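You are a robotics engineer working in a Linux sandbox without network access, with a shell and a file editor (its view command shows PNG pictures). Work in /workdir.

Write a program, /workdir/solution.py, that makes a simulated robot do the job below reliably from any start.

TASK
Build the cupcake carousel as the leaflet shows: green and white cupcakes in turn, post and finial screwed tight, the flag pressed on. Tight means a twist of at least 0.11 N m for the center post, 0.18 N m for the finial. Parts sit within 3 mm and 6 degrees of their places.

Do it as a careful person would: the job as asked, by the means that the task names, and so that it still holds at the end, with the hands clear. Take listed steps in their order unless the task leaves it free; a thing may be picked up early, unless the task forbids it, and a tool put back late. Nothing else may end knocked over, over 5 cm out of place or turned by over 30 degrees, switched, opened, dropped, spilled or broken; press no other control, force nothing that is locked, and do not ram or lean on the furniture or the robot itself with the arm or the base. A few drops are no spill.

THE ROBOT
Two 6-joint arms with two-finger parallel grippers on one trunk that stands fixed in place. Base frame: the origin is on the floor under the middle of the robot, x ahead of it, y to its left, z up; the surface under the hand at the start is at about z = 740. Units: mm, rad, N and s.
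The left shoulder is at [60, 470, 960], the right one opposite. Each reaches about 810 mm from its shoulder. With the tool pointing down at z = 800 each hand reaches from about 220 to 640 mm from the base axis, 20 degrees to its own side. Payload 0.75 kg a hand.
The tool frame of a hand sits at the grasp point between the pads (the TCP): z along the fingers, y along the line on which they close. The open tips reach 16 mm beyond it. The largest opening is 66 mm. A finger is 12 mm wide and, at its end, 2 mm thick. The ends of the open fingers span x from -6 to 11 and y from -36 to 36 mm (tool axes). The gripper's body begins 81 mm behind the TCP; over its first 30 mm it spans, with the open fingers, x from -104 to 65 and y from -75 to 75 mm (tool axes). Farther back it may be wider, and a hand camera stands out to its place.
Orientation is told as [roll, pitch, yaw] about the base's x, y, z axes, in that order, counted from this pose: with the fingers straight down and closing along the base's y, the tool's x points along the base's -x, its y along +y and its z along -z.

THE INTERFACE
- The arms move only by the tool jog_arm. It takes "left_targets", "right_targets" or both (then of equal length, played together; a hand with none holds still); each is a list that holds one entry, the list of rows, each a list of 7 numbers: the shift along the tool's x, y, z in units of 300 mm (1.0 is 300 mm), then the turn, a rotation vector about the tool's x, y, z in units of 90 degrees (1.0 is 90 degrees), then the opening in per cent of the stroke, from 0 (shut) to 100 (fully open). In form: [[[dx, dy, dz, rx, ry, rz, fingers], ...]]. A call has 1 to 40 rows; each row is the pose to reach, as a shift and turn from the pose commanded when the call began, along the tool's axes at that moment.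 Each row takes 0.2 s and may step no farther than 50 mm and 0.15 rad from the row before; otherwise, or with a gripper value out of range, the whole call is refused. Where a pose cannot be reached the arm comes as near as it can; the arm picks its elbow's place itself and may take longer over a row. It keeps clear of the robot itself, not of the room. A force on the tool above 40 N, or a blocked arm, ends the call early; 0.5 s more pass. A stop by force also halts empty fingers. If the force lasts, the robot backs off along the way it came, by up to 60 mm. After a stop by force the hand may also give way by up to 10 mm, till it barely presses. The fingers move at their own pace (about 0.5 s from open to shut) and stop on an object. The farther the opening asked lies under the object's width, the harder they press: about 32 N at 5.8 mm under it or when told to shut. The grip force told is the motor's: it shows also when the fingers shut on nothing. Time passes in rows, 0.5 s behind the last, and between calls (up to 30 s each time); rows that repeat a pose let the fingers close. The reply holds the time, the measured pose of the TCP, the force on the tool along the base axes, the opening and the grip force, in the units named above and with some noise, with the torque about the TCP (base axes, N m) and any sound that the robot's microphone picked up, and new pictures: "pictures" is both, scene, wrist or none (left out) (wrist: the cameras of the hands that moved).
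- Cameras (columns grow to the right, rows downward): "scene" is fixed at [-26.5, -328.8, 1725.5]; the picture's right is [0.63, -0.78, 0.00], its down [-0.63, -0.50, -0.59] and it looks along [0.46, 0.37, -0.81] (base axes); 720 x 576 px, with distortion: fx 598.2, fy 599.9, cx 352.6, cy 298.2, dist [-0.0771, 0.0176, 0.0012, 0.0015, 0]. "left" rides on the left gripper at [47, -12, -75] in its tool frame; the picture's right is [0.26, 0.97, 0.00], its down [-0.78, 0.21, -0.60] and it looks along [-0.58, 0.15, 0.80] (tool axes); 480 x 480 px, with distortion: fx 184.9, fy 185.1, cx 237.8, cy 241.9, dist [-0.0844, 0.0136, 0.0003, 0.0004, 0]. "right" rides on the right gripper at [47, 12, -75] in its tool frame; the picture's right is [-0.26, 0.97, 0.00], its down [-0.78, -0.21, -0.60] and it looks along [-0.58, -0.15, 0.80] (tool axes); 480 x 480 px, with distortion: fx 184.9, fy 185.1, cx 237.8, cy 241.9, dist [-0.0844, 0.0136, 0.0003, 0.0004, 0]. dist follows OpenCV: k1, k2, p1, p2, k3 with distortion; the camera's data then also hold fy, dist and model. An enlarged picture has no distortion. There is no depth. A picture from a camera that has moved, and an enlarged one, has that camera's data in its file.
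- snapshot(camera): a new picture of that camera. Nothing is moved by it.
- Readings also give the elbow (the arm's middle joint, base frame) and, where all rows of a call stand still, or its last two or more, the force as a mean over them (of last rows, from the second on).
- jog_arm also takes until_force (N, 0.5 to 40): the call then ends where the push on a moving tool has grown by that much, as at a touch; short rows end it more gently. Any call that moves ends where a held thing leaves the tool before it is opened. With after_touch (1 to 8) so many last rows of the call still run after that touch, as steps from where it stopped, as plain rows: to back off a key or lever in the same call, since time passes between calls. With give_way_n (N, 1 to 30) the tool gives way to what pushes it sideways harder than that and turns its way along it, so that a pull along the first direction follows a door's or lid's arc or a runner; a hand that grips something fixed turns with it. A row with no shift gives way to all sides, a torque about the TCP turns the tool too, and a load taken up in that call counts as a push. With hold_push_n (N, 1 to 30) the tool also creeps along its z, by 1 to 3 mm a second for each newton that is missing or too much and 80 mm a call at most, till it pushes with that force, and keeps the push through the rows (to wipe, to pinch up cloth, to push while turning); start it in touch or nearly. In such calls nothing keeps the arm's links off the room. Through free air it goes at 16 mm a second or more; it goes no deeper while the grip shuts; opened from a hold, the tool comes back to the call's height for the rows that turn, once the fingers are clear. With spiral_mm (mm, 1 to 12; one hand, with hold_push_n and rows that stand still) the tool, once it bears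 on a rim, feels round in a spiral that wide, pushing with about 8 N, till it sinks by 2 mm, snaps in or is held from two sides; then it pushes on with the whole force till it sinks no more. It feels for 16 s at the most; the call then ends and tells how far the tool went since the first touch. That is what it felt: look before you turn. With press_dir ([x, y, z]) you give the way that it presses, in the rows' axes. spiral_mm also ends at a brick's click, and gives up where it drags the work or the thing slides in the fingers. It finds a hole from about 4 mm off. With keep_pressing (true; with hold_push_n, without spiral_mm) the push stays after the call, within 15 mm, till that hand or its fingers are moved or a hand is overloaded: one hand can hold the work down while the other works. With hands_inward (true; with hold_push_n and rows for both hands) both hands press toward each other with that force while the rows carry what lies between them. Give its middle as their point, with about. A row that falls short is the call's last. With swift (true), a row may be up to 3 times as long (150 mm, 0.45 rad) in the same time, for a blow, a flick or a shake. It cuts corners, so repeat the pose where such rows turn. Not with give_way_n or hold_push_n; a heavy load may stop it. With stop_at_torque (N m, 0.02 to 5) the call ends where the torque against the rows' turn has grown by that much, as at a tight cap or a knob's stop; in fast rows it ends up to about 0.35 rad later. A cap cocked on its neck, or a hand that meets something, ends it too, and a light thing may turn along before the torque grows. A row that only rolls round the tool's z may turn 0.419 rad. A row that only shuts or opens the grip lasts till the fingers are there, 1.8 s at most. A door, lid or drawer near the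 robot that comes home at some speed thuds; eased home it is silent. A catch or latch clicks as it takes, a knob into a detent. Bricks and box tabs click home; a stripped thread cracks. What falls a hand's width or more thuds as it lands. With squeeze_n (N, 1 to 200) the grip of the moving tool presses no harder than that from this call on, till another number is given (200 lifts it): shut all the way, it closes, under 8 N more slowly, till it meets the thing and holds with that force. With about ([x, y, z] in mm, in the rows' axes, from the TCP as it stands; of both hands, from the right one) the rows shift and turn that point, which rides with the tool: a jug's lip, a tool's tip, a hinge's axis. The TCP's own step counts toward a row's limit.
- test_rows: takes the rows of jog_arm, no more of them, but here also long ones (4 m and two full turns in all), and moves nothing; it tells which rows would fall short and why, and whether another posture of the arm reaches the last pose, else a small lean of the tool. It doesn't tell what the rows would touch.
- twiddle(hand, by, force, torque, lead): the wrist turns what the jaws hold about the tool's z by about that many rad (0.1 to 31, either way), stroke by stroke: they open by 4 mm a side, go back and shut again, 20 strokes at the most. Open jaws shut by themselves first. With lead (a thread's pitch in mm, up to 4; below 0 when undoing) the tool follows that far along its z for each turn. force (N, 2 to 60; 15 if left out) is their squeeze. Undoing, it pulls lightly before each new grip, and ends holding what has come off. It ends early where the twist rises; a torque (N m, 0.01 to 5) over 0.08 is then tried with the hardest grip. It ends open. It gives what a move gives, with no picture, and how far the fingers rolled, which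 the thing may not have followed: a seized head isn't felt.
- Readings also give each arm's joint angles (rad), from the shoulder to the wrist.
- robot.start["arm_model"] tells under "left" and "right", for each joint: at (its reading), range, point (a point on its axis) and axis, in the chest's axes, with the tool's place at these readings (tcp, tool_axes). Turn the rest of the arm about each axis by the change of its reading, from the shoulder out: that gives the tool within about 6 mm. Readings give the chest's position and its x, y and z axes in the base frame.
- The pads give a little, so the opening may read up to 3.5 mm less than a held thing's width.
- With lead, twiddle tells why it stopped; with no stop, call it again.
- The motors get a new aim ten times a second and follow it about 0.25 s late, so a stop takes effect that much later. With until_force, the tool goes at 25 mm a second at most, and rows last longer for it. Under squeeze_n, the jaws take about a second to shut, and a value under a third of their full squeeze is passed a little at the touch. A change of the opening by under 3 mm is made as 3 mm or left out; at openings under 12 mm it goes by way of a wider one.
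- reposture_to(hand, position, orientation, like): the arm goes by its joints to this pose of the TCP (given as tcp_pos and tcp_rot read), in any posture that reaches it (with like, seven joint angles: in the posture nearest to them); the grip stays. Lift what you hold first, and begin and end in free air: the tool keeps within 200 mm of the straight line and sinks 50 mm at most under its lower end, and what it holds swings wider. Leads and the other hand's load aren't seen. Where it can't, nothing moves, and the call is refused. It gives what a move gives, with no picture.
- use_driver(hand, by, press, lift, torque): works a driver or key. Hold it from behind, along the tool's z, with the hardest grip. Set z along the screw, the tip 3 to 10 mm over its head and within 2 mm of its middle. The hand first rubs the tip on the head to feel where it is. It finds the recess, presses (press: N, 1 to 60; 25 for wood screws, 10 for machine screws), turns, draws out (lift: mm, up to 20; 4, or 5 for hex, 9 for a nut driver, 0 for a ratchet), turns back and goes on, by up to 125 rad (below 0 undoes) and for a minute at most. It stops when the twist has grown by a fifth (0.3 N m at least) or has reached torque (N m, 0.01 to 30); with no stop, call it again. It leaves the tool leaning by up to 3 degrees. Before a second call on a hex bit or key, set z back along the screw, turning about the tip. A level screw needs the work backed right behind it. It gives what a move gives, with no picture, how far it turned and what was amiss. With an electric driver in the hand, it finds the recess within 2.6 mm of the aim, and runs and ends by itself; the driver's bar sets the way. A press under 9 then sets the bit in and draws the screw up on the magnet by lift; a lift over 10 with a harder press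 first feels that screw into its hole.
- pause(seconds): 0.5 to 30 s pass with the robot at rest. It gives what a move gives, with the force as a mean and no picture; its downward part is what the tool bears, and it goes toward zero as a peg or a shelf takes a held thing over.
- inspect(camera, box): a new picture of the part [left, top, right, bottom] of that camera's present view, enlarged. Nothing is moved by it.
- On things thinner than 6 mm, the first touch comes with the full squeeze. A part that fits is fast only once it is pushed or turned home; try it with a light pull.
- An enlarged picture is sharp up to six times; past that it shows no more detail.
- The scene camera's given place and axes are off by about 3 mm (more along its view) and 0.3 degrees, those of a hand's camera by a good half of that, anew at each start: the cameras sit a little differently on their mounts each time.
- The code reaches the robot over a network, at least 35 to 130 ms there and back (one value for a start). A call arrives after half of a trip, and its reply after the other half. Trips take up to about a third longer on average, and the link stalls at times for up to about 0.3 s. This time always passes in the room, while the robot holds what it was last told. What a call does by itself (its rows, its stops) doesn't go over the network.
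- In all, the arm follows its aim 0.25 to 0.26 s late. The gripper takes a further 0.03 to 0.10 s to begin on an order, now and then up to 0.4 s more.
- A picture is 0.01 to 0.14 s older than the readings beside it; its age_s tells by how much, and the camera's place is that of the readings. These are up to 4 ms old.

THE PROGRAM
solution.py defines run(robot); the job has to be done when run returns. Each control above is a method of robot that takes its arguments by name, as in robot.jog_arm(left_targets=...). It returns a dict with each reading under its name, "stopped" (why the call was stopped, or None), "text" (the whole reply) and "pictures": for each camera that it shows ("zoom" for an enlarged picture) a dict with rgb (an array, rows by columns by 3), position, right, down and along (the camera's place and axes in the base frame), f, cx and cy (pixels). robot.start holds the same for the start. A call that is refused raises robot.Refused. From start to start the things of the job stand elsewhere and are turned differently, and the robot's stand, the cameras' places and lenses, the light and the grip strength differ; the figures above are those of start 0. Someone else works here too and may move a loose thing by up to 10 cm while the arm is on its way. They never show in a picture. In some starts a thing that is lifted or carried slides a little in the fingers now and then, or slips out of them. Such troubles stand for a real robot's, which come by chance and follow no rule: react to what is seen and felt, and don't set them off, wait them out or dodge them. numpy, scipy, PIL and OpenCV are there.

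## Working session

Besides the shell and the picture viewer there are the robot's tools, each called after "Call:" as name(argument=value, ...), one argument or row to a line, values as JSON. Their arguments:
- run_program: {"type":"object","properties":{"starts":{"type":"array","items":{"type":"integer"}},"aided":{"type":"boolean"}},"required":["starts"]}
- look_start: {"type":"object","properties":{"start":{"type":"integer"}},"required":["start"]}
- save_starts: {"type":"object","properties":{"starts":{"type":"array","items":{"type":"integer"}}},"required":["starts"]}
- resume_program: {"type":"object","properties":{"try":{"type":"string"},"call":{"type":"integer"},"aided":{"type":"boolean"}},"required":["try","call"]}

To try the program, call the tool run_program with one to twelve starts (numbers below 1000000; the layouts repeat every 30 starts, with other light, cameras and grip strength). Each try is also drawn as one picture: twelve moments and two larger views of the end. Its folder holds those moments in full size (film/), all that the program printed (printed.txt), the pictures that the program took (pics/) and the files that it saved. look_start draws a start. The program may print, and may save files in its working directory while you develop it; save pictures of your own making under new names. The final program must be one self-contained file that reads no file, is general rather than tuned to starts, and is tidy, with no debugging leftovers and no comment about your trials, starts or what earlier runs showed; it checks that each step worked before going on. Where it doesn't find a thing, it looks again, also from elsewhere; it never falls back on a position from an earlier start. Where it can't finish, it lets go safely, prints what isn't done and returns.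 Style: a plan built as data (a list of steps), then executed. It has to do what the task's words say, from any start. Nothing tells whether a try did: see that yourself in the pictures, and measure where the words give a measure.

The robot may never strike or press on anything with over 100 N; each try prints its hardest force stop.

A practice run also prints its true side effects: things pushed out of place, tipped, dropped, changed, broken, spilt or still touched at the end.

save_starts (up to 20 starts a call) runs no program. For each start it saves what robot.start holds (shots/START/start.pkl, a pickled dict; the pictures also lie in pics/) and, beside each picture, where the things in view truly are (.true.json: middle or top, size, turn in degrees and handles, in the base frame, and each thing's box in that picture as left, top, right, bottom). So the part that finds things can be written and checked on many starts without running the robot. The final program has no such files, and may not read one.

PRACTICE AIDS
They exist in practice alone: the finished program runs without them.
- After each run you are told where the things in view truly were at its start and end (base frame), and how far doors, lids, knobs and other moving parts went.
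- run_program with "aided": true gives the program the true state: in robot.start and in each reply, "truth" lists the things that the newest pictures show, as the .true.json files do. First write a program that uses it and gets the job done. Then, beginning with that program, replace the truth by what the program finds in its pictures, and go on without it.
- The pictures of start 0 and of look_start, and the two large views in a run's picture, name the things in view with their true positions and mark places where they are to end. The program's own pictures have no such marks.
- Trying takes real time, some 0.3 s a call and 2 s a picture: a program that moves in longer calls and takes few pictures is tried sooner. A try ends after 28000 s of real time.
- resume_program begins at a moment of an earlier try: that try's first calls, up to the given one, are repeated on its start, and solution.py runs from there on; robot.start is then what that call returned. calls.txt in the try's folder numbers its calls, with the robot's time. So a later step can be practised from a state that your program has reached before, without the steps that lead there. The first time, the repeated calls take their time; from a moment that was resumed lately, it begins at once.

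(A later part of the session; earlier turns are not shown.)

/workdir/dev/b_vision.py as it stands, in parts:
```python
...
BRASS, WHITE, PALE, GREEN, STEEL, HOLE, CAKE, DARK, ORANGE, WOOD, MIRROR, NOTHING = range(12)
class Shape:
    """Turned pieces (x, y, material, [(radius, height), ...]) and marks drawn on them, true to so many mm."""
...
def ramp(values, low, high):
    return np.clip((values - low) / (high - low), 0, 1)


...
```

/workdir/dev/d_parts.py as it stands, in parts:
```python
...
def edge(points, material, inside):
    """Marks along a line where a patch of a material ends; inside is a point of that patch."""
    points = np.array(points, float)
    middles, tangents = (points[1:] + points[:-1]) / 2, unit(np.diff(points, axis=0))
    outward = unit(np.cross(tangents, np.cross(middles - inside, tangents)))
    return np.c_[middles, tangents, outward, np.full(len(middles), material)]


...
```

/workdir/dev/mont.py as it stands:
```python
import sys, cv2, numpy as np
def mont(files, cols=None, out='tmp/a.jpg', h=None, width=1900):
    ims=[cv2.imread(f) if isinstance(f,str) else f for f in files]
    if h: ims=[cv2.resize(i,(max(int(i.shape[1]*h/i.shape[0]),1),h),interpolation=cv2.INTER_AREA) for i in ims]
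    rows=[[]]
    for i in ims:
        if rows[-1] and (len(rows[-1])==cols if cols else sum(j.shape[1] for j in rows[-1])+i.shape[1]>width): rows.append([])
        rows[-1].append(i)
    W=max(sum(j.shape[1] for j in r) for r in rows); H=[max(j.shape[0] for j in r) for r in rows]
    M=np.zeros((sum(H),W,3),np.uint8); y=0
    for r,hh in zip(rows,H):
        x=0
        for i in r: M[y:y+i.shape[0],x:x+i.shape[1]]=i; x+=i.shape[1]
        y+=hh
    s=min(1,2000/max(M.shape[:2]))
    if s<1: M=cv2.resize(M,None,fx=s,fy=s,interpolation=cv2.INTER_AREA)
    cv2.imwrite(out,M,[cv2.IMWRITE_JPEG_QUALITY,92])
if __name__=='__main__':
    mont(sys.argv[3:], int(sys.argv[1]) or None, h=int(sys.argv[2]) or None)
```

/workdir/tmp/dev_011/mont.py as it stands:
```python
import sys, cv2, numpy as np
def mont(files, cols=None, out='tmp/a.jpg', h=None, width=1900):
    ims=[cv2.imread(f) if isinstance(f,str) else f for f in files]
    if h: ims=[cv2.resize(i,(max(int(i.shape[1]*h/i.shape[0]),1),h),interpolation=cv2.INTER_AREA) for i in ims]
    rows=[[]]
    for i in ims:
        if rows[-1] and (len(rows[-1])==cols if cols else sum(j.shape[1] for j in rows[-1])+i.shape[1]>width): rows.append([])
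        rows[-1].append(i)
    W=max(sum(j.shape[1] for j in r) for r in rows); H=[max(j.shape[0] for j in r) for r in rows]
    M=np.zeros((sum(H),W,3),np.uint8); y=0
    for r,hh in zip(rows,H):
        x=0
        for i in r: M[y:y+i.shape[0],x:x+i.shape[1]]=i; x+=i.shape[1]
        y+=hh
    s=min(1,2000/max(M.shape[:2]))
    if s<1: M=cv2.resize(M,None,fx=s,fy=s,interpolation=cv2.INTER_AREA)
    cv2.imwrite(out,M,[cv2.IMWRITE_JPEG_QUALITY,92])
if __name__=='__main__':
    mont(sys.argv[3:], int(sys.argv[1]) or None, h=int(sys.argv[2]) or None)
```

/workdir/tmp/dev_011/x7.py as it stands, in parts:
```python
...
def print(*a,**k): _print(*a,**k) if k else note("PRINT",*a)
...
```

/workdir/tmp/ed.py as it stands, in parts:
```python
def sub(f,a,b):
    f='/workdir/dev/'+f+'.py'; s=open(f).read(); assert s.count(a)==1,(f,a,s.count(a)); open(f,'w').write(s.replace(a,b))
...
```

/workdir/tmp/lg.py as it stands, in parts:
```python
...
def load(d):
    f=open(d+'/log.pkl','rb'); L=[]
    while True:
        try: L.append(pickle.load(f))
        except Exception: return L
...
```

```bash
cd /workdir && cat dev/x_hook.py dev/x_log.py dev/x_watch.py dev/x7.py dev/x8.py dev/fake.py dev/mock.py tmp/mk.sh tmp/ed.py build.sh; cat tmp/off.py; ls runs; nproc
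```

```text
# ---- dev only: hooks
LAST={}
def _draw(outlines,h=300):
    v=outlines[0].view; im=(v.rgb[...,::-1]*(0.7+0.3*v.open[...,None])).astype(np.uint8).copy()
    for o in outlines:
        for p,m,w,s in zip(o.pixels,o.misses,o.weight,o.noise):
            cv2.circle(im,tuple(int(x) for x in p*16),16,(0,0,255) if w<0.3 else (255,0,0) if abs(m)<2*s else (0,255,255),-1,cv2.LINE_AA,4)
    return cv2.resize(im,(im.shape[1]*480//im.shape[0],480),interpolation=cv2.INTER_AREA)
_fit=fit
def fit(views,parts,*a,**k):
    O=_fit(views,parts,*a,**k)
    if len(views)<=3:
        sc=agreement(O[:,0])
        if sc>=LAST.get('best',-1) or len(parts)>1: LAST.update(best=sc,O=O)
    return O
def _fmt(x):
    if isinstance(x,Arm): return x.side
    if isinstance(x,Part): return x.kind.name
    if isinstance(x,Kind): return x.name
    if isinstance(x,Step): return x.kind.name+str(PLAN.index(x))
    if isinstance(x,Seat): return 'seat%s'%(x.pose[:3,3].round())
    if isinstance(x,np.ndarray) and x.shape==(4,4): return 'T%s lean%.0f'%(x[:3,3].round(1),np.arccos(-x[2,2])/DEG*np.sign(-x[2,0]))
    if isinstance(x,tuple): return '('+' '.join(_fmt(y) for y in x)+')'
    if isinstance(x,(float,np.floating)): return '%.2f'%x
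    if isinstance(x,list): return '[%d]'%len(x) if not x or not isinstance(x[0],float) else str(np.round(x,2))
    if isinstance(x,np.ndarray) and x.ndim==3: return '%dx'%len(x)+_fmt(x[0])
    return str(x)
def hook(cls,name,after=None,pic=False,quiet=False,before=False):
    f=getattr(cls,name); static=isinstance(cls.__dict__[name],staticmethod)
    def g(self,*a,**k):
        if pic: LAST.clear()
        if before: note('>>',name,*[_fmt(x) for x in a])
        try: r=f(*a,**k) if static else f(self,*a,**k)
        except Trouble as e: note(name,*[_fmt(x) for x in a],'RAISES',e); raise
        if not quiet: note(name,*[_fmt(x) for x in a],'->',_fmt(r),after(self,*a) if after else '')
        if pic and 'O' in LAST: cv2.imwrite('v%04d_%s.jpg'%(REC.n,name[6:]),np.hstack([_draw(o) for o in LAST['O']]),[cv2.IMWRITE_JPEG_QUALITY,85]); LAST.clear()
        return r
    setattr(cls,name,g)
def _rel(seat,part): 
    return 'off%s tilt%s'%((part.pose[:3,3]-seat.pose[:3,3]).round(1),(part.pose[:2,2]/DEG).round(1))
def _truth(part):
    m=carry(part.pose,part.kind.shape.middle); t=min(REC.truth or [dict(centre=[0,0,0],name='')],key=lambda t:length(m-t['centre']))
    return 'mid%s true %s%s'%(m.round(1),t['name'][-6:],(t['centre']-m).round())
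def _grip(arm):
    c=change_of(inverse(arm.pose)@arm.grip.pose); return 'grip%s%s gap%.1f'%(c[:3].round(1),(c[3:]/DEG).round(1),arm.gap)
SEAT=[None]
hook(Eyes,'check_part',lambda s,a,p,u=0:_truth(p)+' slant%.0f'%(slant(p.pose)/DEG),True)
hook(Eyes,'check_grip',lambda s,a:_grip(a),True)
hook(Eyes,'check_seat',lambda s,a,p,st:_rel(st,p)+' '+_grip(a)+' trim%s base%s '%((a.trim*[1,1,1,57,57,57]).round(1),s.base.pose[:2,3].round(1))+_truth(p),True)
hook(Eyes,'take_stock',lambda s,v:[(p.kind.name[:3],*p.pose[:2,3].round().astype(int).tolist()) for p in s.room.parts])
hook(Eyes,'calibrate',lambda s:s.base.pose[:3,3]); hook(Room,'choose'); hook(Room,'placing'); hook(Room,'go',quiet=True)
hook(Hands,'shut_on',quiet=False,after=lambda s,a,p:'gap %.1f force %.1f'%(a.gap,a.reply[a.side+'_finger_force'])); hook(Hands,'press',lambda s,a,f:_rel(SEAT[0],a.load)+' F%s'%a.reply[a.side+'_wrist_force'])
hook(Arm,'send',quiet=True); hook(Arm,'home_in'); hook(Hands,'put',quiet=True); hook(Hands,'best_stroke'); hook(Hands,'draw_rack',before=True); hook(Eyes,'look_closely')
hook(Builder,'attempt',before=True,quiet=True); hook(Builder,'mend',before=True,quiet=True); hook(Eyes,'survey',before=True)
_line=Arm.line_to
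def line_to(self,*poses,**k):
    r=_line(self,*poses,**k)
    if self.load and SEAT[0] and length(self.load.pose[:2,3]-SEAT[0].pose[:2,3])<15:
        note('  line err',(self.pose[:3,3]-poses[-1][:3,3]).round(1),_rel(SEAT[0],self.load),'F',self.reply[self.side+'_wrist_force'],)
    return r
Arm.line_to=line_to
_hover=Hands.hover
def hover(self,arm,seat): SEAT[0]=seat; return _hover(self,arm,seat)
Hands.hover=hover
_stroke=Hands.stroke
def stroke(self,arm,part,seat,grips,twist,readings):
    n=len(readings)
    try: r=_stroke(self,arm,part,seat,grips,twist,readings); return r
    finally: note('stroke',(np.array(readings[n:])*100).round().astype(int).tolist())
Hands.stroke=stroke
def _state():
    P=B.room.parts; ref=lambda q: None if q is None else P.index(q) if q in P else 'left' if q is ARMS[0].grip else 'right'
    return dict(arms=[dict(angles=a.angles,errors=a.errors.copy(),trim=a.trim.copy(),gap=a.gap,grip=(a.grip.offset,a.grip.change.copy()),load=ref(a.load)) for a in ARMS],
        cams=[(c.errors.copy(),c.tint) for c in (ARMS[0].camera,ARMS[1].camera,B.eyes.scene)],
        parts=[(p.kind.name,p.offset,p.change.copy(),ref(p.parent),p.done) for p in P])
def dumper(name):
    f=getattr(Eyes,name)
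    def g(self,arm,*a):
        part=a[0] if a else arm.load
        if part.kind is not FLAG or part not in B.room.parts: return f(self,arm,*a)
        d=dict(name=name,arm=arm.side,part=B.room.parts.index(part),before=_state(),args=[(x.offset,B.room.parts.index(x.parent),x.lips) if isinstance(x,Seat) else x for x in a[1:]]); REC.shots=[]
        r=f(self,arm,*a); d.update(after=_state(),result=r,shots=[(k,{**p,'rgb':cv2.imencode('.png',np.uint8(p['rgb']))[1]}) for k,p in REC.shots]); REC.shots=None
        _pickle.dump(d,open('s%04d.pkl'%REC.n,'wb')); return r
    setattr(Eyes,name,g)
for _n in ('check_part','check_grip','check_seat'): dumper(_n)

# ---- dev only: logging
import pickle as _pickle, time as _time, traceback as _tb, json as _json, glob as _glob
np.set_printoptions(precision=2, suppress=True, linewidth=220)
_T0=_time.time(); _NOTE=open('note.txt','a') if __name__!='prog' else None
class Rec:
    def __init__(s, robot, log=True):
        s.robot=robot; s.start=robot.start; s.Refused=robot.Refused; s.n=0; s.t=0; s.f=open('log.pkl','wb'); s.truth=None; s.shots=None
        s.put('start',{},robot.start); globals()['REC']=s
    def put(s,name,kw,rep):
        r=dict(rep)
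        if r.get('pictures'): r['pictures']={c:{k:v for k,v in p.items() if k!='rgb'} for c,p in r['pictures'].items()}
        if r.get('truth'): s.truth=r['truth']
        s.t=r.get('time_s',s.t)
        _pickle.dump(dict(n=s.n,name=name,kw=kw,rep=r,aims=[(a.aim,a.push) for a in globals().get('ARMS',[])]),s.f); s.f.flush()
    def __getattr__(s,name):
        def call(**kw):
            s.n+=1
            try: rep=getattr(s.robot,name)(**kw)
            except s.Refused as e:
                note('REFUSED',name,e); s.put(name,kw,dict(refused=str(e))); raise
            s.put(name,kw,rep)
            if s.shots is not None: s.shots+=list((rep.get('pictures') or {}).items())
            odd=[l for l in rep.get('text','').split('\n') if any(w in l.lower() for w in('sound','hear','click','thud','crack','slid','stopp'))]
            if odd or rep.get('stopped'): note('TEXT',rep.get('stopped'),[l[:200] for l in odd])
            return rep
        return call
def note(*a):
    r=globals().get('REC')
    print('[%d %.0fs r%.0f c%.0f]'%(r.n if r else 0,r.t if r else 0,_time.time()-_T0,_time.process_time()),*a,file=_NOTE,flush=True)
def which_start(robot):
    for s in range(30):
        try: j=_json.load(open(f'/workdir/shots/{s}/pics/000_scene.json'))
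        except Exception: continue
        if np.allclose(j['position'],robot.start['pictures']['scene']['position'],atol=.2): return s
import os as _os, signal as _signal, threading as _threading
def watchdog(seconds):
    def ring(*_): raise KeyboardInterrupt('watchdog')
    _signal.signal(_signal.SIGALRM, ring); _signal.alarm(int(seconds))
    t=_threading.Timer(seconds+90, lambda: _os._exit(3)); t.daemon=True; t.start()

_run=run
_print=print
def print(*a,**k): _print(*a,**k) if k else note("PRINT",*a)
_binit=Builder.__init__
def _init(s,robot): _binit(s,robot); globals()['ARMS']=s.room.arms; globals()['B']=s
Builder.__init__=_init
def run(robot):
    watchdog(WATCH); robot=Rec(robot)
    try: _run(robot)
    except BaseException: note(_tb.format_exc()); _print('crash')
    _print('steps done',len(B.built),'t',robot.t); note('end')
WATCH=3600
PLAN[:]=[s for s in PLAN if s.kind in (POST,CANOPY,FINIAL,FLAG)]
WATCH=2000
# a kinematic stand-in for the robot, to catch slips of the pen before a real run
import pickle, numpy as np
def make(g,s):
    start=pickle.load(open(f'/workdir/shots/{s}/start.pkl','rb'))
    class Fake:
        class Refused(Exception): pass
        def __init__(f):
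            f.start=start; f.r={k:v for k,v in start.items() if k not in('pictures','arm_model')}; f.r['stopped']=None; f.r['text']=''
            f.T={h:g['frame'](start[h+'_tcp_pos'],g['Rotation'].from_euler('xyz',start[h+'_tcp_rot']).as_matrix()@g['TOOL_DOWN']) for h in('left','right')}
            f.m={h:g['inverse'](f.T[h])@g['told_pose'](start['pictures'][h]) for h in f.T}; f.arm={}; f.P=dict(f.T); f.calls=0; f.pics=0; f.width={}
        def upd(f,h):
            a=g['ARMS'][h=='right']; q=a.chain.solve(f.T[h]); sg=a.sag(q+a.sag(q,a.push),a.push); q2=q+sg; fr=g['FRICTION']+.4*abs(sg)
            old=a.chain.solve(f.P[h]); q2=np.clip(old,q2-fr,q2+fr); P=f.P[h]=a.chain.pose(q2)
            f.r[h+'_tcp_pos']=P[:3,3].tolist(); f.r[h+'_tcp_rot']=g['Rotation'].from_matrix(P[:3,:3]@g['TOOL_DOWN']).as_euler('xyz').tolist(); f.calls+=1
            return dict(f.r)
        def reposture_to(f,hand,position,orientation,like=None):
            f.T[hand]=g['frame'](position,g['Rotation'].from_euler('xyz',orientation).as_matrix()@g['TOOL_DOWN']); return f.upd(hand)
        def jog_arm(f,pictures=None,**kw):
            for h in f.T:
                if h+'_targets' in kw:
                    rows=np.array(kw[h+'_targets'][0]); assert len(rows)<=40 and np.isfinite(rows).all()
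                    T0=f.T[h]
                    for row in rows[-8:]: f.T[h]=T0@g['nudge'](row[:6]*np.repeat([300,np.pi/2],3)); f.upd(h); f.calls-=1
                    f.r[h+'_finger_gap']=rows[-1,6]*.66 or f.width[h]; f.r['time_s']+=.2*len(rows)+.6; r=f.upd(h)
            return r
        def pause(f,seconds): f.r['time_s']+=seconds; return dict(f.r)
        def pic(f,c):
            p=dict(start['pictures'][c]); f.pics+=1
            if c in f.T: T=f.P[c]@f.m[c]; p.update(position=T[:3,3],right=T[:3,0],down=T[:3,1],along=T[:3,2])
            return p
        def snapshot(f,camera): return dict(pictures={camera:f.pic(camera)})
        def inspect(f,camera,box): return dict(pictures={'zoom':f.pic(camera)})
    return Fake()
# runs the planner and the motion code on a known layout, with looking switched off
import sys,os,json,glob,pickle,time; sys.path[:0]=['/workdir','/workdir/dev']
import numpy as np
os.makedirs('/workdir/tmp/w%d'%os.getpid(),exist_ok=True); os.chdir('/workdir/tmp/w%d'%os.getpid())
import solution as S, fake
g=S.__dict__; globals().update({k:v for k,v in g.items() if not k.startswith('__')})
def layout(s):
    decks=pickle.load(open('/workdir/tmp/decks.pkl','rb')); T={}
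    for k,p in ((0,(450,153)),(11,(444,100)),(19,(495,0)),(10,(495,160))): decks[k]=frame([*p,756],about(2,30*DEG))
    decks[s][2,3]=760
    for c in('scene','left','right'):
        for t in json.load(open(f'/workdir/shots/{s}/pics/000_{c}.true.json'))['things']: T[t['name'],tuple(t['centre'])]=t
    K={'center post':POST,'mirror drum':DRUM,'twisted pole':POLE,'striped canopy':CANOPY,'finial':FINIAL,'mini cupcake':GREEN_CUPCAKE}; parts=[]; n=0
    for t in T.values():
        k=K.get(t['name'])
        if k is None: continue
        if k is GREEN_CUPCAKE: n+=1; k=(GREEN_CUPCAKE,WHITE_CUPCAKE)[n%2]
        P=frame([*t['centre'][:2],k.stand],about(2,t['yaw']*DEG))
        if k is FINIAL: P=frame([*t['centre'][:2],t['centre'][2]-754],about(2,t['yaw']*DEG))@resting_poses(k,True)[9]
        parts.append(Part(k,P))
        if k is POST: parts.append(Part(FLAG,P@frame([140,0,0],about(2,np.pi/2))))
    return decks[s],parts
def patch(s):
    deck,parts=layout(s); E=S.Eyes
    def calibrate(e):
        for a in e.arms: e.room.go(a,a.parking)
        b=e.base=Part(BASE,deck); far=heading(deck[:3,3]-e.arms[0].chain.shoulder)-heading(deck[:3,0]); b.ride_on(None,deck@spun(far-wrap(far,BASE.period))); b.done=True
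        e.room.parts=[b]+parts; e.note_fixtures(); return []
    def check_seat(e,a,p,st):
        if p is not a.load and p.kind in (POST,FINIAL) and getattr(p,'strokes',0):
            p.ride_on(p.parent,raised(st.pose@spun(st.spin(p)),max(st.slack-0.5*p.strokes,0.)))
        return .9,.9
    E.calibrate=calibrate; E.survey=lambda e,v=():None; E.check_part=lambda e,a,p,u=False:.9; E.check_grip=lambda e,a:.9; E.check_seat=check_seat
    if not hasattr(S.Hands,'_so'):
        S.Hands._so=S.Hands.shut_on; S.Hands._st=S.Hands.stroke; S.Hands._pr=S.Hands.press
        def shut(h,arm,part): R.width[arm.side]=part.kind.width-1.5; return S.Hands._so(h,arm,part)
        def stroke(h,arm,part,*a): part.strokes=getattr(part,'strokes',0)+1; S.Hands._st(h,arm,part,*a); return part.strokes>17
        def press(h,arm,f):
            S.Hands._pr(h,arm,f)
            if f>5: arm.load.ride_on(arm.load.parent,raised(arm.load.pose,-S.SEAT[0].over(arm.load)))
        S.Hands.shut_on=shut; S.Hands.stroke=stroke; S.Hands.press=press
for s in map(int,sys.argv[1:]):
    patch(s); R=fake.make(g,s); t0=time.time(); S.note('START',s); S.run(R); print(s,'cpu %.0f sim %.0f calls %d'%(time.time()-t0,R.r['time_s'],R.calls),os.getcwd(),flush=True)
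#!/bin/bash
cd /workdir; rm -rf tmp/w[0-9]*; ./build.sh x_watch x_log x_hook x7 >/dev/null
printf '%s\n' "$@" | xargs -P2 -I{} sh -c 'timeout 270 python3 dev/mock.py {} > tmp/mk{}.txt 2>&1; d=$(tail -n1 tmp/mk{}.txt | sed "s/.* //"); cp $d/note.txt tmp/mknote{}.txt'
for s in "$@"; do tail -n1 tmp/mk$s.txt | cut -c1-40; grep -E "PRINT|Trace|Error|draw_rack" tmp/mknote$s.txt | grep -v "is built" | cut -c1-150 | head -${H:-6}; done
def sub(f,a,b):
    f='/workdir/dev/'+f+'.py'; s=open(f).read(); assert s.count(a)==1,(f,a,s.count(a)); open(f,'w').write(s.replace(a,b))
def cut(f,a,b,new):
    """replaces from the start of a up to (not including) b"""
    f='/workdir/dev/'+f+'.py'; s=open(f).read(); assert s.count(a)==1,(f,a,s.count(a)); i=s.index(a); j=s.index(b,i+len(a)) if b else len(s); open(f,'w').write(s[:i]+new+s[j:])
#!/bin/bash
# usage: build.sh [dev pieces...]
cd /workdir; cat dev/[a-w]_*.py > solution.py; for f in "$@"; do cat dev/$f.py >> solution.py; done; python3 -m py_compile solution.py && wc -l solution.py
# replays the dumped looks at the flag
import sys,glob,pickle,os; sys.path[:0]=['/workdir','/workdir/tmp','/workdir/dev']
import numpy as np, cv2, importlib.util
from lg import load
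os.makedirs('/workdir/tmp/off',exist_ok=True); os.chdir('/workdir/tmp/off')
import solution as S
from mont import mont
K={k.name:k for k in [S.BASE,*S.STOCK]}
class Stub:
    n=0; t=0; truth=None; shots=None
    def __init__(s,start): s.start=start
    def nxt(s,camera,**k):
        p=dict(s.q.pop(0)[1]); p['rgb']=cv2.imdecode(p['rgb'],1); return dict(pictures={'zoom':p,camera:p})
    snapshot=inspect=nxt
BS={}
def builder(d):
    if d not in BS:
        st=load(d)[0]['rep']
        for p in st['pictures'].values(): p['rgb']=np.zeros((576,720,3) if p['f']>400 else (480,480,3),np.uint8)
        R=Stub(st); S.REC=R; BS[d]=(R,S.Builder(R))
    R,b=BS[d]; S.REC=R; S.B=b; S.ARMS=b.room.arms; return R,b
def restore(b,st):
    A=b.room.arms; P=[S.Part(K[n],o) for n,o,*_ in st['parts']]
    ref=lambda r: None if r is None else P[r] if isinstance(r,int) else A[r=='right'].grip
    for p,(n,o,c,r,d) in zip(P,st['parts']): p.parent=ref(r); p.change[:]=c; p.done=d
    for a,s in zip(A,st['arms']): a.angles=s['angles']; a.errors[:]=s['errors']; a.trim[:]=s['trim']; a.gap=s['gap']; a.grip.offset=s['grip'][0]; a.grip.change[:]=s['grip'][1]; a.load=ref(s['load'])
    for c,(e,t) in zip((A[0].camera,A[1].camera,b.eyes.scene),st['cams']): c.errors[:]=e; c.tint=t
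    b.room.parts=P; b.eyes.base=P[0]; return P
def replay(f,reset_grip=False):
    d=pickle.load(open(f,'rb')); R,b=builder(os.path.dirname(f)); P=restore(b,d['before']); arm=b.room.arms[d['arm']=='right']; part=P[d['part']]
    if reset_grip: arm.grip.offset=np.eye(4); arm.grip.change[:]=0
    R.q=list(d['shots']); args=[S.Seat(x[0],P[x[1]],x[2]) if isinstance(x,tuple) else x for x in d['args']]
    before=part.pose; S.LAST.clear(); keep={}
    fn=RAW[d['name']]; r=fn(b.eyes,arm,*([] if d['name']=='check_grip' else [part]),*args)
    return d,r,before,part,arm,args,S.LAST.get('O')
import re
src=open('/workdir/solution.py').read()
def raw(name):
    f=getattr(S.Eyes,name)
    while f.__name__!=name: f=[c.cell_contents for c in f.__closure__ if callable(c.cell_contents) and getattr(c.cell_contents,'__name__','') in('g',name)][0]
    return f
RAW={n:raw(n) for n in('check_part','check_grip','check_seat')}
if __name__=='__main__':
    ims=[]; tot=[]
    for f in sorted(glob.glob('/workdir/runs/%s_start*/s0*.pkl'%sys.argv[1])):
        if pickle.load(open(f,'rb'))['name']!=sys.argv[2]: continue
        d,r,before,part,arm,args,O=replay(f,sys.argv[2]=='check_grip')
        c=S.change_of(arm.grip.offset@S.nudge(arm.grip.change))
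        if sys.argv[2]=='check_grip': print(f[18:-4],'%.2f (%.2f)'%(r,d['result']),c[:3].round(1),(c[3:]/S.DEG).round(1)); tot.append((r,S.length(c[:3])))
        elif sys.argv[2]=='check_seat': print(f[18:-4],'%.2f (%.2f)'%(r[0],d['result'][0]),S._rel(args[0],part),'held' if arm.load else '')
        else: print(f[18:-4],'%.2f (%.2f)'%(r,d['result']),(part.pose[:3,3]-before[:3,3]).round(1))
        ims.append(np.hstack([S._draw(o) for o in O]))
    if tot: print(np.mean(tot,0))
    mont(ims[:int(sys.argv[3]) if len(sys.argv)>3 else 40],None,'/workdir/tmp/a.jpg',300)
002_start0
003_start1
003_start4
003_start6
003_start7
004_start11
004_start4
004_start7
005_start11
005_start4
005_start7
006_start11
006_start4
007_start12
007_start6
007_start8
008_start0
008_start8
009_start0
009_start1
009_start11
009_start13
009_start14
009_start18
009_start19
009_start2
009_start3
009_start5
010_start0
010_start1
010_start11
010_start13
010_start18
010_start2
010_start3
010_start5
011_start0
011_start1
011_start13
011_start16
011_start18
011_start19
011_start3
011_start7
012_start0
012_start1
012_start13
012_start14
012_start16
012_start19
012_start3
012_start5
012_start7
012_start9
2
```

```bash
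cd /workdir && grep -n -A40 "attempt flag" runs/012_start13/note.txt | cut -c1-220 | tail -40; cat tmp/lg.py; python3 - <<'E'
import sys; sys.path.insert(0,'tmp')
from lg import load
L=load('runs/012_start13')
for r in L:
    rep=r['rep']
    if rep.get('heard'): print(r['n'],r['name'],rep['heard'],rep['text'][:1500]); print(sorted(rep.keys()))
E
```

```text
201:[664 886s r1332 c34] >> attempt flag3
202-[664 886s r1332 c35] choose [1] seat[434.  55. 961.] [0] -> (right flag T[ 5.8  1.6 19.4] lean-30 seat[434.  55. 961.]) 
203-[666 892s r1337 c35] check_part right flag -> 0.72 mid[ 327.9 -324.   764.3] true r drum[ -43. -119.   36.] slant0
204-[668 893s r1339 c35] check_part right flag -> 0.73 mid[ 327.7 -324.2  763.8] true r drum[ -43. -119.   36.] slant0
205-[670 896s r1342 c35] home_in T[ 332.7 -321.   768.3] lean-30 -> 1.14 
206-[671 898s r1344 c35] shut_on right flag -> None gap 11.9 force 33.2
207-[673 900s r1348 c35] check_grip right -> 0.85 grip[-0.  -0.2 -0.2][-0.3 -0.1 -0. ] gap11.9
208-[673 900s r1348 c35] placing right seat[434.  55. 961.] -> (0.77 T[431.5  48.2 980.4] lean-32) 
209-[677 910s r1363 c35] check_grip right -> 0.79 grip[ 0.2  0.1 -0.6][-0.5  0.1 -0. ] gap11.9
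210-[680 910s r1366 c35] check_seat right flag seat[432.  53. 961.] -> (0.81 0.79) off[ 1.2  4.1 21.4] tilt[-3.6 -0.9] grip[-0.5 -0.2  0.6][-0.6 -0.2 -0. ] gap11.9 trim[ 1.8  0.7 -0.3  0.1 -0.2  0. ] base[431.9  52. ] mi
211-[681 912s r1369 c35]   line err [-0.4  0.7  0.2] off[-0.4  0.8 14.2] tilt[-3.7 -1.6] F [7.0, 8.7, 0.7]
212-[681 912s r1369 c35] home_in T[429.8  46.6 995.8] lean-32 [-5.2  -0.01 21.05] -> 0.91 
213-[682 914s r1373 c35]   line err [ 1.  -0.1  0.2] off[1.1 0.  3.2] tilt[-3.9 -1.7] F [1.7, 3.8, 3.0]
214-[684 916s r1377 c35] press right 12.00 -> None off[1.2 0.3 2.3] tilt[-3.8 -1.8] F[-1.0, -1.3, -0.6]
215-[687 916s r1381 c36] check_seat right flag seat[432.  53. 961.] -> (0.85 0.76) off[0.4 0.2 2.7] tilt[-2.  -0.1] grip[0.  0.3 0.2][ 0.6 -2.2  0.6] gap11.9 trim[ 1.5  0.2 -0.4  0.1 -0.2  0.1] base[431.6  51.8] mid[432.
216-[689 920s r1387 c36] press right 18.00 -> None off[1.1 0.3 5.8] tilt[-2. -0.] F[-5.4, -5.7, -1.4]
217-[692 920s r1390 c36] check_seat right flag seat[432.  53. 961.] -> (0.79 0.78) off[0.6 0.5 5.4] tilt[-1.3  0.2] grip[0.1 0.2 0.1][ 1.  -2.5  1.1] gap11.9 trim[ 1.5  0.6 -0.2  0.1 -0.2  0.1] base[431.6  51.7] mid[432.
218-[694 923s r1397 c36] press right 24.00 -> None off[ 1.  -0.6  2.2] tilt[-1.   0.8] F[1.5, 0.9, -0.6]
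219-[697 923s r1401 c36] check_seat right flag seat[432.  53. 961.] -> (0.82 0.77) off[ 0.3 -0.   2.4] tilt[-0.8  0.1] grip[ 0.2  0.2 -0.2][ 1.2 -1.7  1.4] gap11.9 trim[ 1.6  0.6 -0.5  0.1 -0.2  0.1] base[431.3  51.7] mi
220-[699 928s r1410 c37] TEXT None ['heard: snap']
221-[699 928s r1410 c37] press right 30.00 -> None off[ 0.7 -0.6  1.1] tilt[-0.8  0.2] F[-0.7, -1.4, -4.5]
222-[702 928s r1413 c37] check_seat right flag seat[432.  53. 961.] -> (0.81 0.76) off[0.2 0.3 1.1] tilt[-1.3 -0.2] grip[ 0.5  0.1 -0.5][ 0.8 -1.1  1.1] gap11.9 trim[ 1.4  0.4 -0.1  0.1 -0.2  0.1] base[431.3  51.5] mid[4
223-[707 932s r1422 c37] check_seat right flag seat[432.  53. 961.] -> (0.58 0.78) off[0.3 0.3 0.5] tilt[-0.1 -0.1] grip[ 0.5  0.1 -0.5][ 0.8 -1.1  1.1] gap22.8 trim[ 1.3  0.6  0.2  0.1 -0.1  0.1] base[431.6  51.6] mid[4
224-[709 944s r1432 c38] PRINT The carousel is built.
225-[709 944s r1432 c38] end
import pickle,sys,numpy as np
def load(d):
    f=open(d+'/log.pkl','rb'); L=[]
    while True:
        try: L.append(pickle.load(f))
        except Exception: return L
if __name__=='__main__':
    L=load(sys.argv[1]); side=sys.argv[4]
    for e in L[int(sys.argv[2]):int(sys.argv[3])+1]:
        r=e['rep']
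        if e['name']=='jog_arm': print(e['n'],len(e['kw'].get(side+'_targets',[[]])[0]),r[side+'_tcp_pos'],'F',r[side+'_wrist_force'],'gap',r[side+'_finger_gap'],[k for k in r if 'heard' in k or 'sound' in k],r['stopped'])
699 jog_arm snap time_s: 927.7
left_tcp_pos: [255.7, 41.9, 1040.1]
left_tcp_rot: [-0.009, -0.492, -0.012]
left_wrist_force: [0.3, -2.9, 0.1]
left_ft_torque: [0.05, 0.04, -0.04]
left_finger_gap: 65.6
left_finger_force: 0.0
left_joint angles: [1.337, 0.271, 0.0, 1.356, -0.482, 1.396, 1.379]
left_elbow: [92.1, 336.0, 1233.1]
right_tcp_pos: [427.9, 40.6, 981.3]
right_tcp_rot: [0.014, 0.55, -1.79]
right_wrist_force: [-0.7, -1.4, -4.5]
right_ft_torque: [0.12, 0.08, -0.03]
right_finger_gap: 11.9
right_finger_force: 32.6
right_joint angles: [0.874, 0.675, 0.0, 0.913, 0.264, 1.065, 2.595]
right_elbow: [209.9, -290.8, 1157.0]
right joints allow a turn about the tool's z of: [0.349, -5.585]
chest position: [0.1, 0.1, 960.0]
chest axes: [[1.0, 0.0, -0.0001], [0.0, 1.0, -0.0001], [0.0001, 0.0001, 1.0]]
heard: snap
['chest axes', 'chest position', 'heard', 'left_elbow', 'left_finger_force', 'left_finger_gap', 'left_ft_torque', 'left_joint angles', 'left_tcp_pos', 'left_tcp_rot', 'left_wrist_force', 'pictures', "right joints allow a turn about the tool's z of", 'right_elbow', 'right_finger_force', 'right_finger_gap', 'right_ft_torque', 'right_joint angles', 'right_tcp_pos', 'right_tcp_rot', 'right_wrist_force', 'stopped', 'text', 'time_s', 'truth']
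```

```bash
cd /workdir && mkdir -p tmp/dev_012 && cp dev/*.py tmp/dev_012/ && python3 - <<'E'
import sys; sys.path.insert(0,'tmp')
from ed import sub,cut
# flag model
sub('d_parts','''    Shape([(0, 0, PALE, [(0, 0), (6.5, 0), (6.5, 15), (2.1, 17), (2.1, 55), (3, 57), (1.2, 60), (0, 60)])],
          np.vstack([edge(np.linspace(root, (37, 0, 45), 35), ORANGE, (14, 0, 45)) for root in ((3, 0, 55), (3, 0, 35))])),
    [(0, 0, 6.5, 0, 17), (0, 0, 3, 17, 60), (10, 0, 5, 37, 54), (20, 0, 5, 40, 51), (32, 0, 5, 43, 48)],''',
'''    Shape([(0, 0, PALE, [(0, 0), (6.6, 0), (6.6, 16.5), (2.2, 19.7), (2.2, 56.5), (3.1, 59), (1, 62.2), (0, 62.2)])],
          np.vstack([edge(np.linspace((3, 0, z), (38, 0, 45), 35), ORANGE, (14, 0, 45)) for z in (35.1, 54.9)])),
    [(0, 0, 6.6, 0, 19), (0, 0, 3, 19, 62), (10, 0, 5, 37, 54), (20, 0, 5, 40, 51), (33, 0, 5, 43, 48)],''')
E
./build.sh x_watch x_log x_hook x7; timeout 500 python3 tmp/off.py 012 check_grip
```

```text
2034 solution.py
start0/s0588 0.80 (0.73) [-1.1  0.7  1.1] [0.4 0.4 1.6]
start0/s0592 0.65 (0.67) [-1.   0.5  0.6] [0.3 0.4 1.6]
start0/s0595 0.65 (0.78) [-0.4  0.1 -1.2] [0.3 1.1 1.6]
start1/s0718 0.55 (0.53) [-0.8 -0.3  1.7] [-0.3 -0.2  0.4]
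start1/s0720 0.52 (0.53) [-0.4  0.6 -0.7] [-0.2 -0.  -0.1]
start13/s0673 0.83 (0.85) [-1.5 -0.5  2.4] [-0.4 -0.1  0.1]
start13/s0677 0.75 (0.79) [-1.2 -0.1  1.8] [-0.5  0.   0. ]
start14/s0729 0.58 (0.53) [-0.9 -0.5  1.9] [-0.1  0.2  0.5]
start14/s0733 0.55 (0.54) [-0.9 -0.   1.7] [-0.2  0.4  0.3]
start16/s0623 0.43 (0.50) [-1.7  0.2 -3. ] [ 0.  -1.6 -0.2]
start16/s0628 0.52 (0.57) [-1.9  0.3 -0.7] [-0.2 -1.3 -0.7]
start19/s0712 0.67 (0.67) [-1.1  0.2  2. ] [0.4 0.3 0.9]
start19/s0716 0.68 (0.67) [-0.9  0.4  0.7] [0.4 0.5 1. ]
start3/s0630 0.53 (0.51) [-1.3  0.5  0.5] [-0.4 -2.8  0.7]
start3/s0634 0.53 (0.52) [-0.4  0.4  2.7] [-0.4  0.   0.6]
start5/s0641 0.57 (0.52) [ 4.2  1.6 -2. ] [ 0.1 -6.8  0.1]
start5/s0643 0.62 (0.54) [ 4.1  1.9 -2.9] [-0.4 -7.9  0. ]
start5/s0694 0.87 (0.73) [-0.5  0.7 -1.3] [ 0.2 -0.8 -1.7]
start5/s0696 0.90 (0.74) [-0.6  0.6 -1.2] [ 0.1 -0.4 -1.7]
start5/s0713 0.67 (0.69) [1.1 0.4 0.5] [-0.  -1.1  0.2]
start5/s0716 0.57 (0.52) [ 4.9  0.7 -0.2] [-0.  -4.1  0.1]
start7/s0661 0.80 (0.73) [-1.5  0.4  1.3] [ 0.5 -0.4  0.9]
start7/s0663 0.71 (0.77) [-1.1 -0.1 -0.3] [ 0.5 -0.5  1.1]
start9/s0609 0.54 (0.51) [2.9 1.4 1.2] [0.1 1.2 0.2]
start9/s0611 0.52 (0.54) [ 7.1  1.6 -3.1] [-0.1 -1.3  0.3]
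start9/s0727 0.89 (0.79) [-0.8  0.9 -0.9] [ 0.1  0.8 -1.2]
start9/s0729 0.81 (0.73) [-0.7  0.8 -1.2] [ 0.1  0.7 -1.1]
start9/s0749 0.81 (0.77) [0.1 0.2 4.7] [ 0.1 -3.3  0.5]
start9/s0752 0.28 (0.29) [0. 0. 0.] [0. 0. 0.]
[0.65 2.47]
```

View /workdir/tmp/a.jpg

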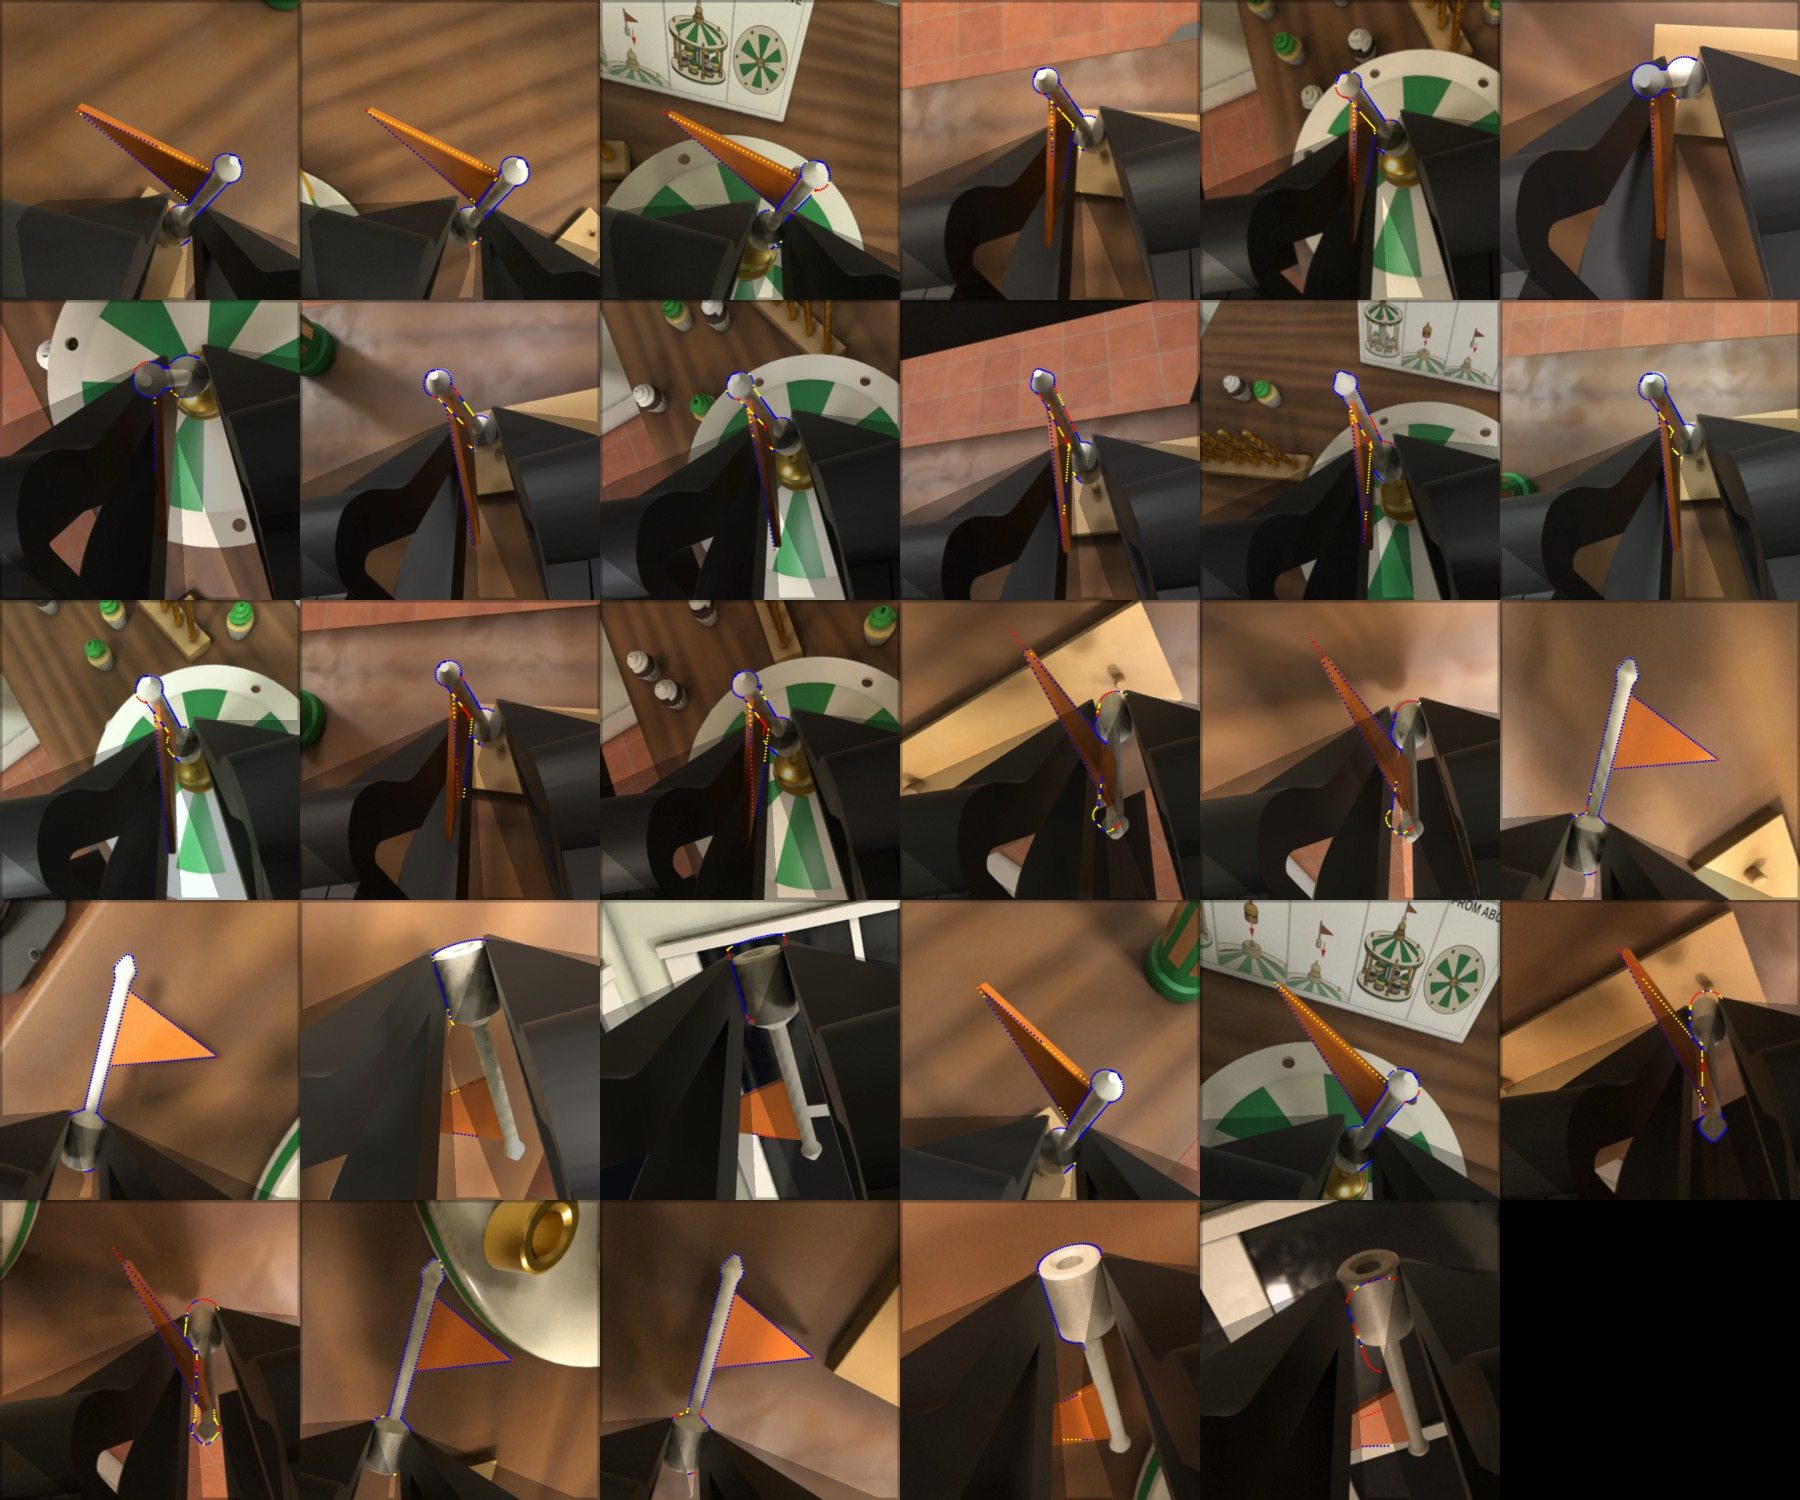

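```bash
cd /workdir && python3 - <<'E'
import sys; sys.path.insert(0,'tmp')
from ed import sub,cut
sub('b_vision','''        drop = (looks[:, 2:-6] + looks[:, 3:-5] - looks[:, 5:-3] - looks[:, 6:-2]) / 2
        drop = np.where(self.material[:, None] == PALE, np.maximum(drop, -0.7 * drop), drop)
''','''        inside = (looks[:, 2:-6] + looks[:, 3:-5]) / 2
        drop = inside - (looks[:, 5:-3] + looks[:, 6:-2]) / 2
        drop = np.where(self.material[:, None] == PALE, np.maximum(drop, -0.7 * drop) * ramp(inside, 2.0, 2.4), drop)
''')
E
./build.sh x_watch x_log x_hook x7; timeout 500 python3 tmp/off.py 012 check_grip | tail -1;  timeout 500 python3 tmp/off.py 012 check_seat; timeout 500 python3 tmp/off.py 012 check_part
```

```text
2035 solution.py
[0.63 2.56]
start0/s0598 0.64 (0.60) off[-1.2  0.5 17.5] tilt[-0.3 -2.1] held
start0/s0605 0.62 (0.65) off[-0.1  0.7  0.1] tilt[ 0.1 -0.9] held
start0/s0610 0.60 (0.59) off[-0.1  0.1  0.1] tilt[-0.1 -0.2] 
start1/s0723 0.41 (0.47) off[ 1.9 -0.3 24.7] tilt[-0.8 -1.6] held
start1/s0731 0.46 (0.41) off[-0.5  0.6  0.2] tilt[-0.7  0. ] held
start1/s0736 0.45 (0.39) off[-0.6  0.5  0.1] tilt[-0.4 -0.1] held
start1/s0741 0.46 (0.48) off[-0.5  0.8  0. ] tilt[-0.4 -0.5] held
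start1/s0746 0.51 (0.56) off[-0.3  0.4  0.2] tilt[-0.8  0.5] 
start13/s0680 0.81 (0.81) off[ 1.   4.  21.3] tilt[-3.8 -0.4] held
start13/s0687 0.82 (0.85) off[0.5 0.  2.6] tilt[-2.5  0.5] held
start13/s0692 0.79 (0.79) off[0.8 0.2 4.7] tilt[-1.7  0.7] held
start13/s0697 0.81 (0.82) off[ 0.4 -0.2  2.3] tilt[-1.2  0.5] held
start13/s0702 0.78 (0.81) off[0.3 0.2 1. ] tilt[-1.4  0.2] held
start13/s0707 0.56 (0.58) off[ 0.1  0.4 -0.1] tilt[ 0.  -0.2] 
start14/s0736 0.55 (0.53) off[ 1.6  3.6 23.7] tilt[-2.3 -2.8] held
start14/s0743 0.50 (0.62) off[ 0.  -0.3  1.9] tilt[-1.5 -1. ] held
start14/s0748 0.50 (0.61) off[ 0.7 -0.2  2. ] tilt[-1.2 -1. ] held
start14/s0753 0.50 (0.59) off[0.5 0.2 0.9] tilt[-0.1 -0.2] held
start14/s0758 0.40 (0.56) off[0.5 0.1 5.2] tilt[-0.5 -0.4] held
start14/s0763 0.42 (0.50) off[0.7 0.1 0.4] tilt[-1.   0.3] 
start16/s0631 0.51 (0.62) off[ 0.1 -0.  22.7] tilt[-0.7 -0.7] held
start16/s0639 0.49 (0.56) off[-0.2  0.2  0.4] tilt[-0.8 -1.2] held
start16/s0644 0.61 (0.58) off[0.4 1.2 0.3] tilt[-0.6 -0.3] 
start19/s0719 0.63 (0.65) off[ 0.5 -0.4 25.4] tilt[-0.5 -0.1] held
start19/s0726 0.50 (0.59) off[-0.4 -1.4  0.3] tilt[-0.6  1.5] held
start19/s0731 0.56 (0.58) off[-0.   0.2  0.3] tilt[-0.3 -0.5] 
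start3/s0637 0.56 (0.55) off[ 1.8  1.9 23.2] tilt[-1. -1.] held
start3/s0646 0.52 (0.57) off[-0.1 -0.5  0.3] tilt[-0.4  0.2] held
start3/s0651 0.51 (0.56) off[-0.1 -0.3  0.2] tilt[-0.3  0. ] held
start3/s0656 0.53 (0.53) off[-0.1 -0.3  0.3] tilt[-0.3 -0.1] held
start3/s0661 0.53 (0.55) off[-0.2 -0.5  0. ] tilt[-0.2  0.1] held
start3/s0666 0.54 (0.56) off[-0.4 -0.1  0.3] tilt[-0.   0.2] 
start5/s0719 0.63 (0.56) off[ 0.1  0.4 21. ] tilt[-1.1 -3.1] held
start5/s0729 0.55 (0.54) off[-0.2  0.5  0. ] tilt[-0.6 -1.3] held
start5/s0734 0.48 (0.44) off[ 0.2  0.6 -0.3] tilt[-0.4 -0.7] 
start7/s0666 0.75 (0.68) off[ 2.6  2.3 22. ] tilt[ 1.1 -0.2] held
start7/s0675 0.66 (0.68) off[ 0.5 -0.7 12.3] tilt[ 2.6 -0.5] held
start7/s0683 0.65 (0.65) off[-0.7  0.5  0.2] tilt[ 0.6 -0.2] held
start7/s0688 0.60 (0.58) off[-0.3  0.2 -0. ] tilt[-0.4 -0.1] 
start9/s0755 0.42 (0.40) off[ 0.8  0.1 24.5] tilt[-0.2 -0.7] held
start9/s0765 0.37 (0.33) off[-0.2 -0.1  0.7] tilt[0.4 0.5] held
start9/s0770 0.63 (0.57) off[-0.3 -0.3  0. ] tilt[-0.  0.] held
start9/s0775 0.51 (0.49) off[-0.2  0.2 -0.1] tilt[-0.1 -0.2] 
start0/s0578 0.84 (0.81) [ 0.7 -1.1 -1.6]
start0/s0581 0.81 (0.77) [ 0.4 -0.5 -2.2]
start1/s0711 0.43 (0.46) [-0.6 -1.4 -2.3]
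start1/s0713 0.46 (0.43) [ 1.8  0.6 -0.7]
start13/s0666 0.69 (0.72) [ 0.8 -0.6 -2.8]
start13/s0668 0.64 (0.73) [-0.4 -0.6 -3. ]
start14/s0721 0.44 (0.48) [ 0.7 -1.  -2.3]
start14/s0723 0.40 (0.44) [-1.2 -0.5 -3.5]
start16/s0614 0.55 (0.64) [ 0.4 -1.2 -2.5]
start16/s0616 0.45 (0.52) [-0.9 -0.6 -2.7]
start19/s0704 0.44 (0.51) [ 1.8  0.4 -1.7]
start19/s0706 0.61 (0.66) [-0.8  0.  -3.2]
start3/s0624 0.31 (0.53) [-1.4  0.3  0.1]
start3/s0626 0.51 (0.54) [-0.5 -0.5 -3.5]
start5/s0635 0.63 (0.67) [-1.1  1.5 -2.1]
start5/s0637 0.57 (0.60) [-0.8  0.5 -2. ]
start5/s0651 0.60 (0.58) [ 8.2  6.3 -0.4]
start5/s0653 0.64 (0.52) [1.3 2.6 1.4]
start5/s0683 0.91 (0.89) [ 0.1 -1.3 -3.1]
start5/s0685 0.93 (0.86) [-1.5 -0.5 -3.1]
start5/s0687 0.92 (0.85) [ 0.3 -0.   0.1]
start5/s0704 0.88 (0.78) [ 2.3 -0.8 -2.3]
start5/s0707 0.95 (0.79) [-0.5  3.9 -2.2]
start5/s0709 0.94 (0.77) [ 0.7 -0.  -3.1]
start7/s0655 0.73 (0.74) [ 1.1 -0.4 -2.4]
start7/s0657 0.81 (0.77) [-0.2 -0.1 -2.7]
start9/s0603 0.58 (0.66) [ 0.6 -0.1 -2.3]
start9/s0605 0.53 (0.62) [-0.4  0.6 -2.5]
start9/s0620 0.44 (0.42) [ 5.2 11.8 -0.3]
start9/s0622 0.69 (0.69) [ 0.8  1.4 -0.5]
start9/s0654 0.17 (0.17) [0. 0. 0.]
start9/s0657 0.28 (0.39) [0. 0. 0.]
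start9/s0660 0.15 (0.19) [0. 0. 0.]
start9/s0661 0.05 (0.05) [0. 0. 0.]
start9/s0685 0.07 (0.07) [0. 0. 0.]
start9/s0688 0.27 (0.30) [0. 0. 0.]
start9/s0691 0.19 (0.19) [0. 0. 0.]
start9/s0692 0.00 (0.01) [0. 0. 0.]
start9/s0716 0.95 (0.87) [ 2.2 -0.1 -4.4]
start9/s0718 0.93 (0.84) [-0.5 -0.9 -1.6]
start9/s0720 0.94 (0.85) [ 0.  -0.1  0.2]
start9/s0740 0.89 (0.80) [ 5.6  2.3 -2.4]
start9/s0743 0.88 (0.87) [-0.2  0.1 -5. ]
start9/s0745 0.89 (0.88) [ 0.8  1.2 -5.5]
```

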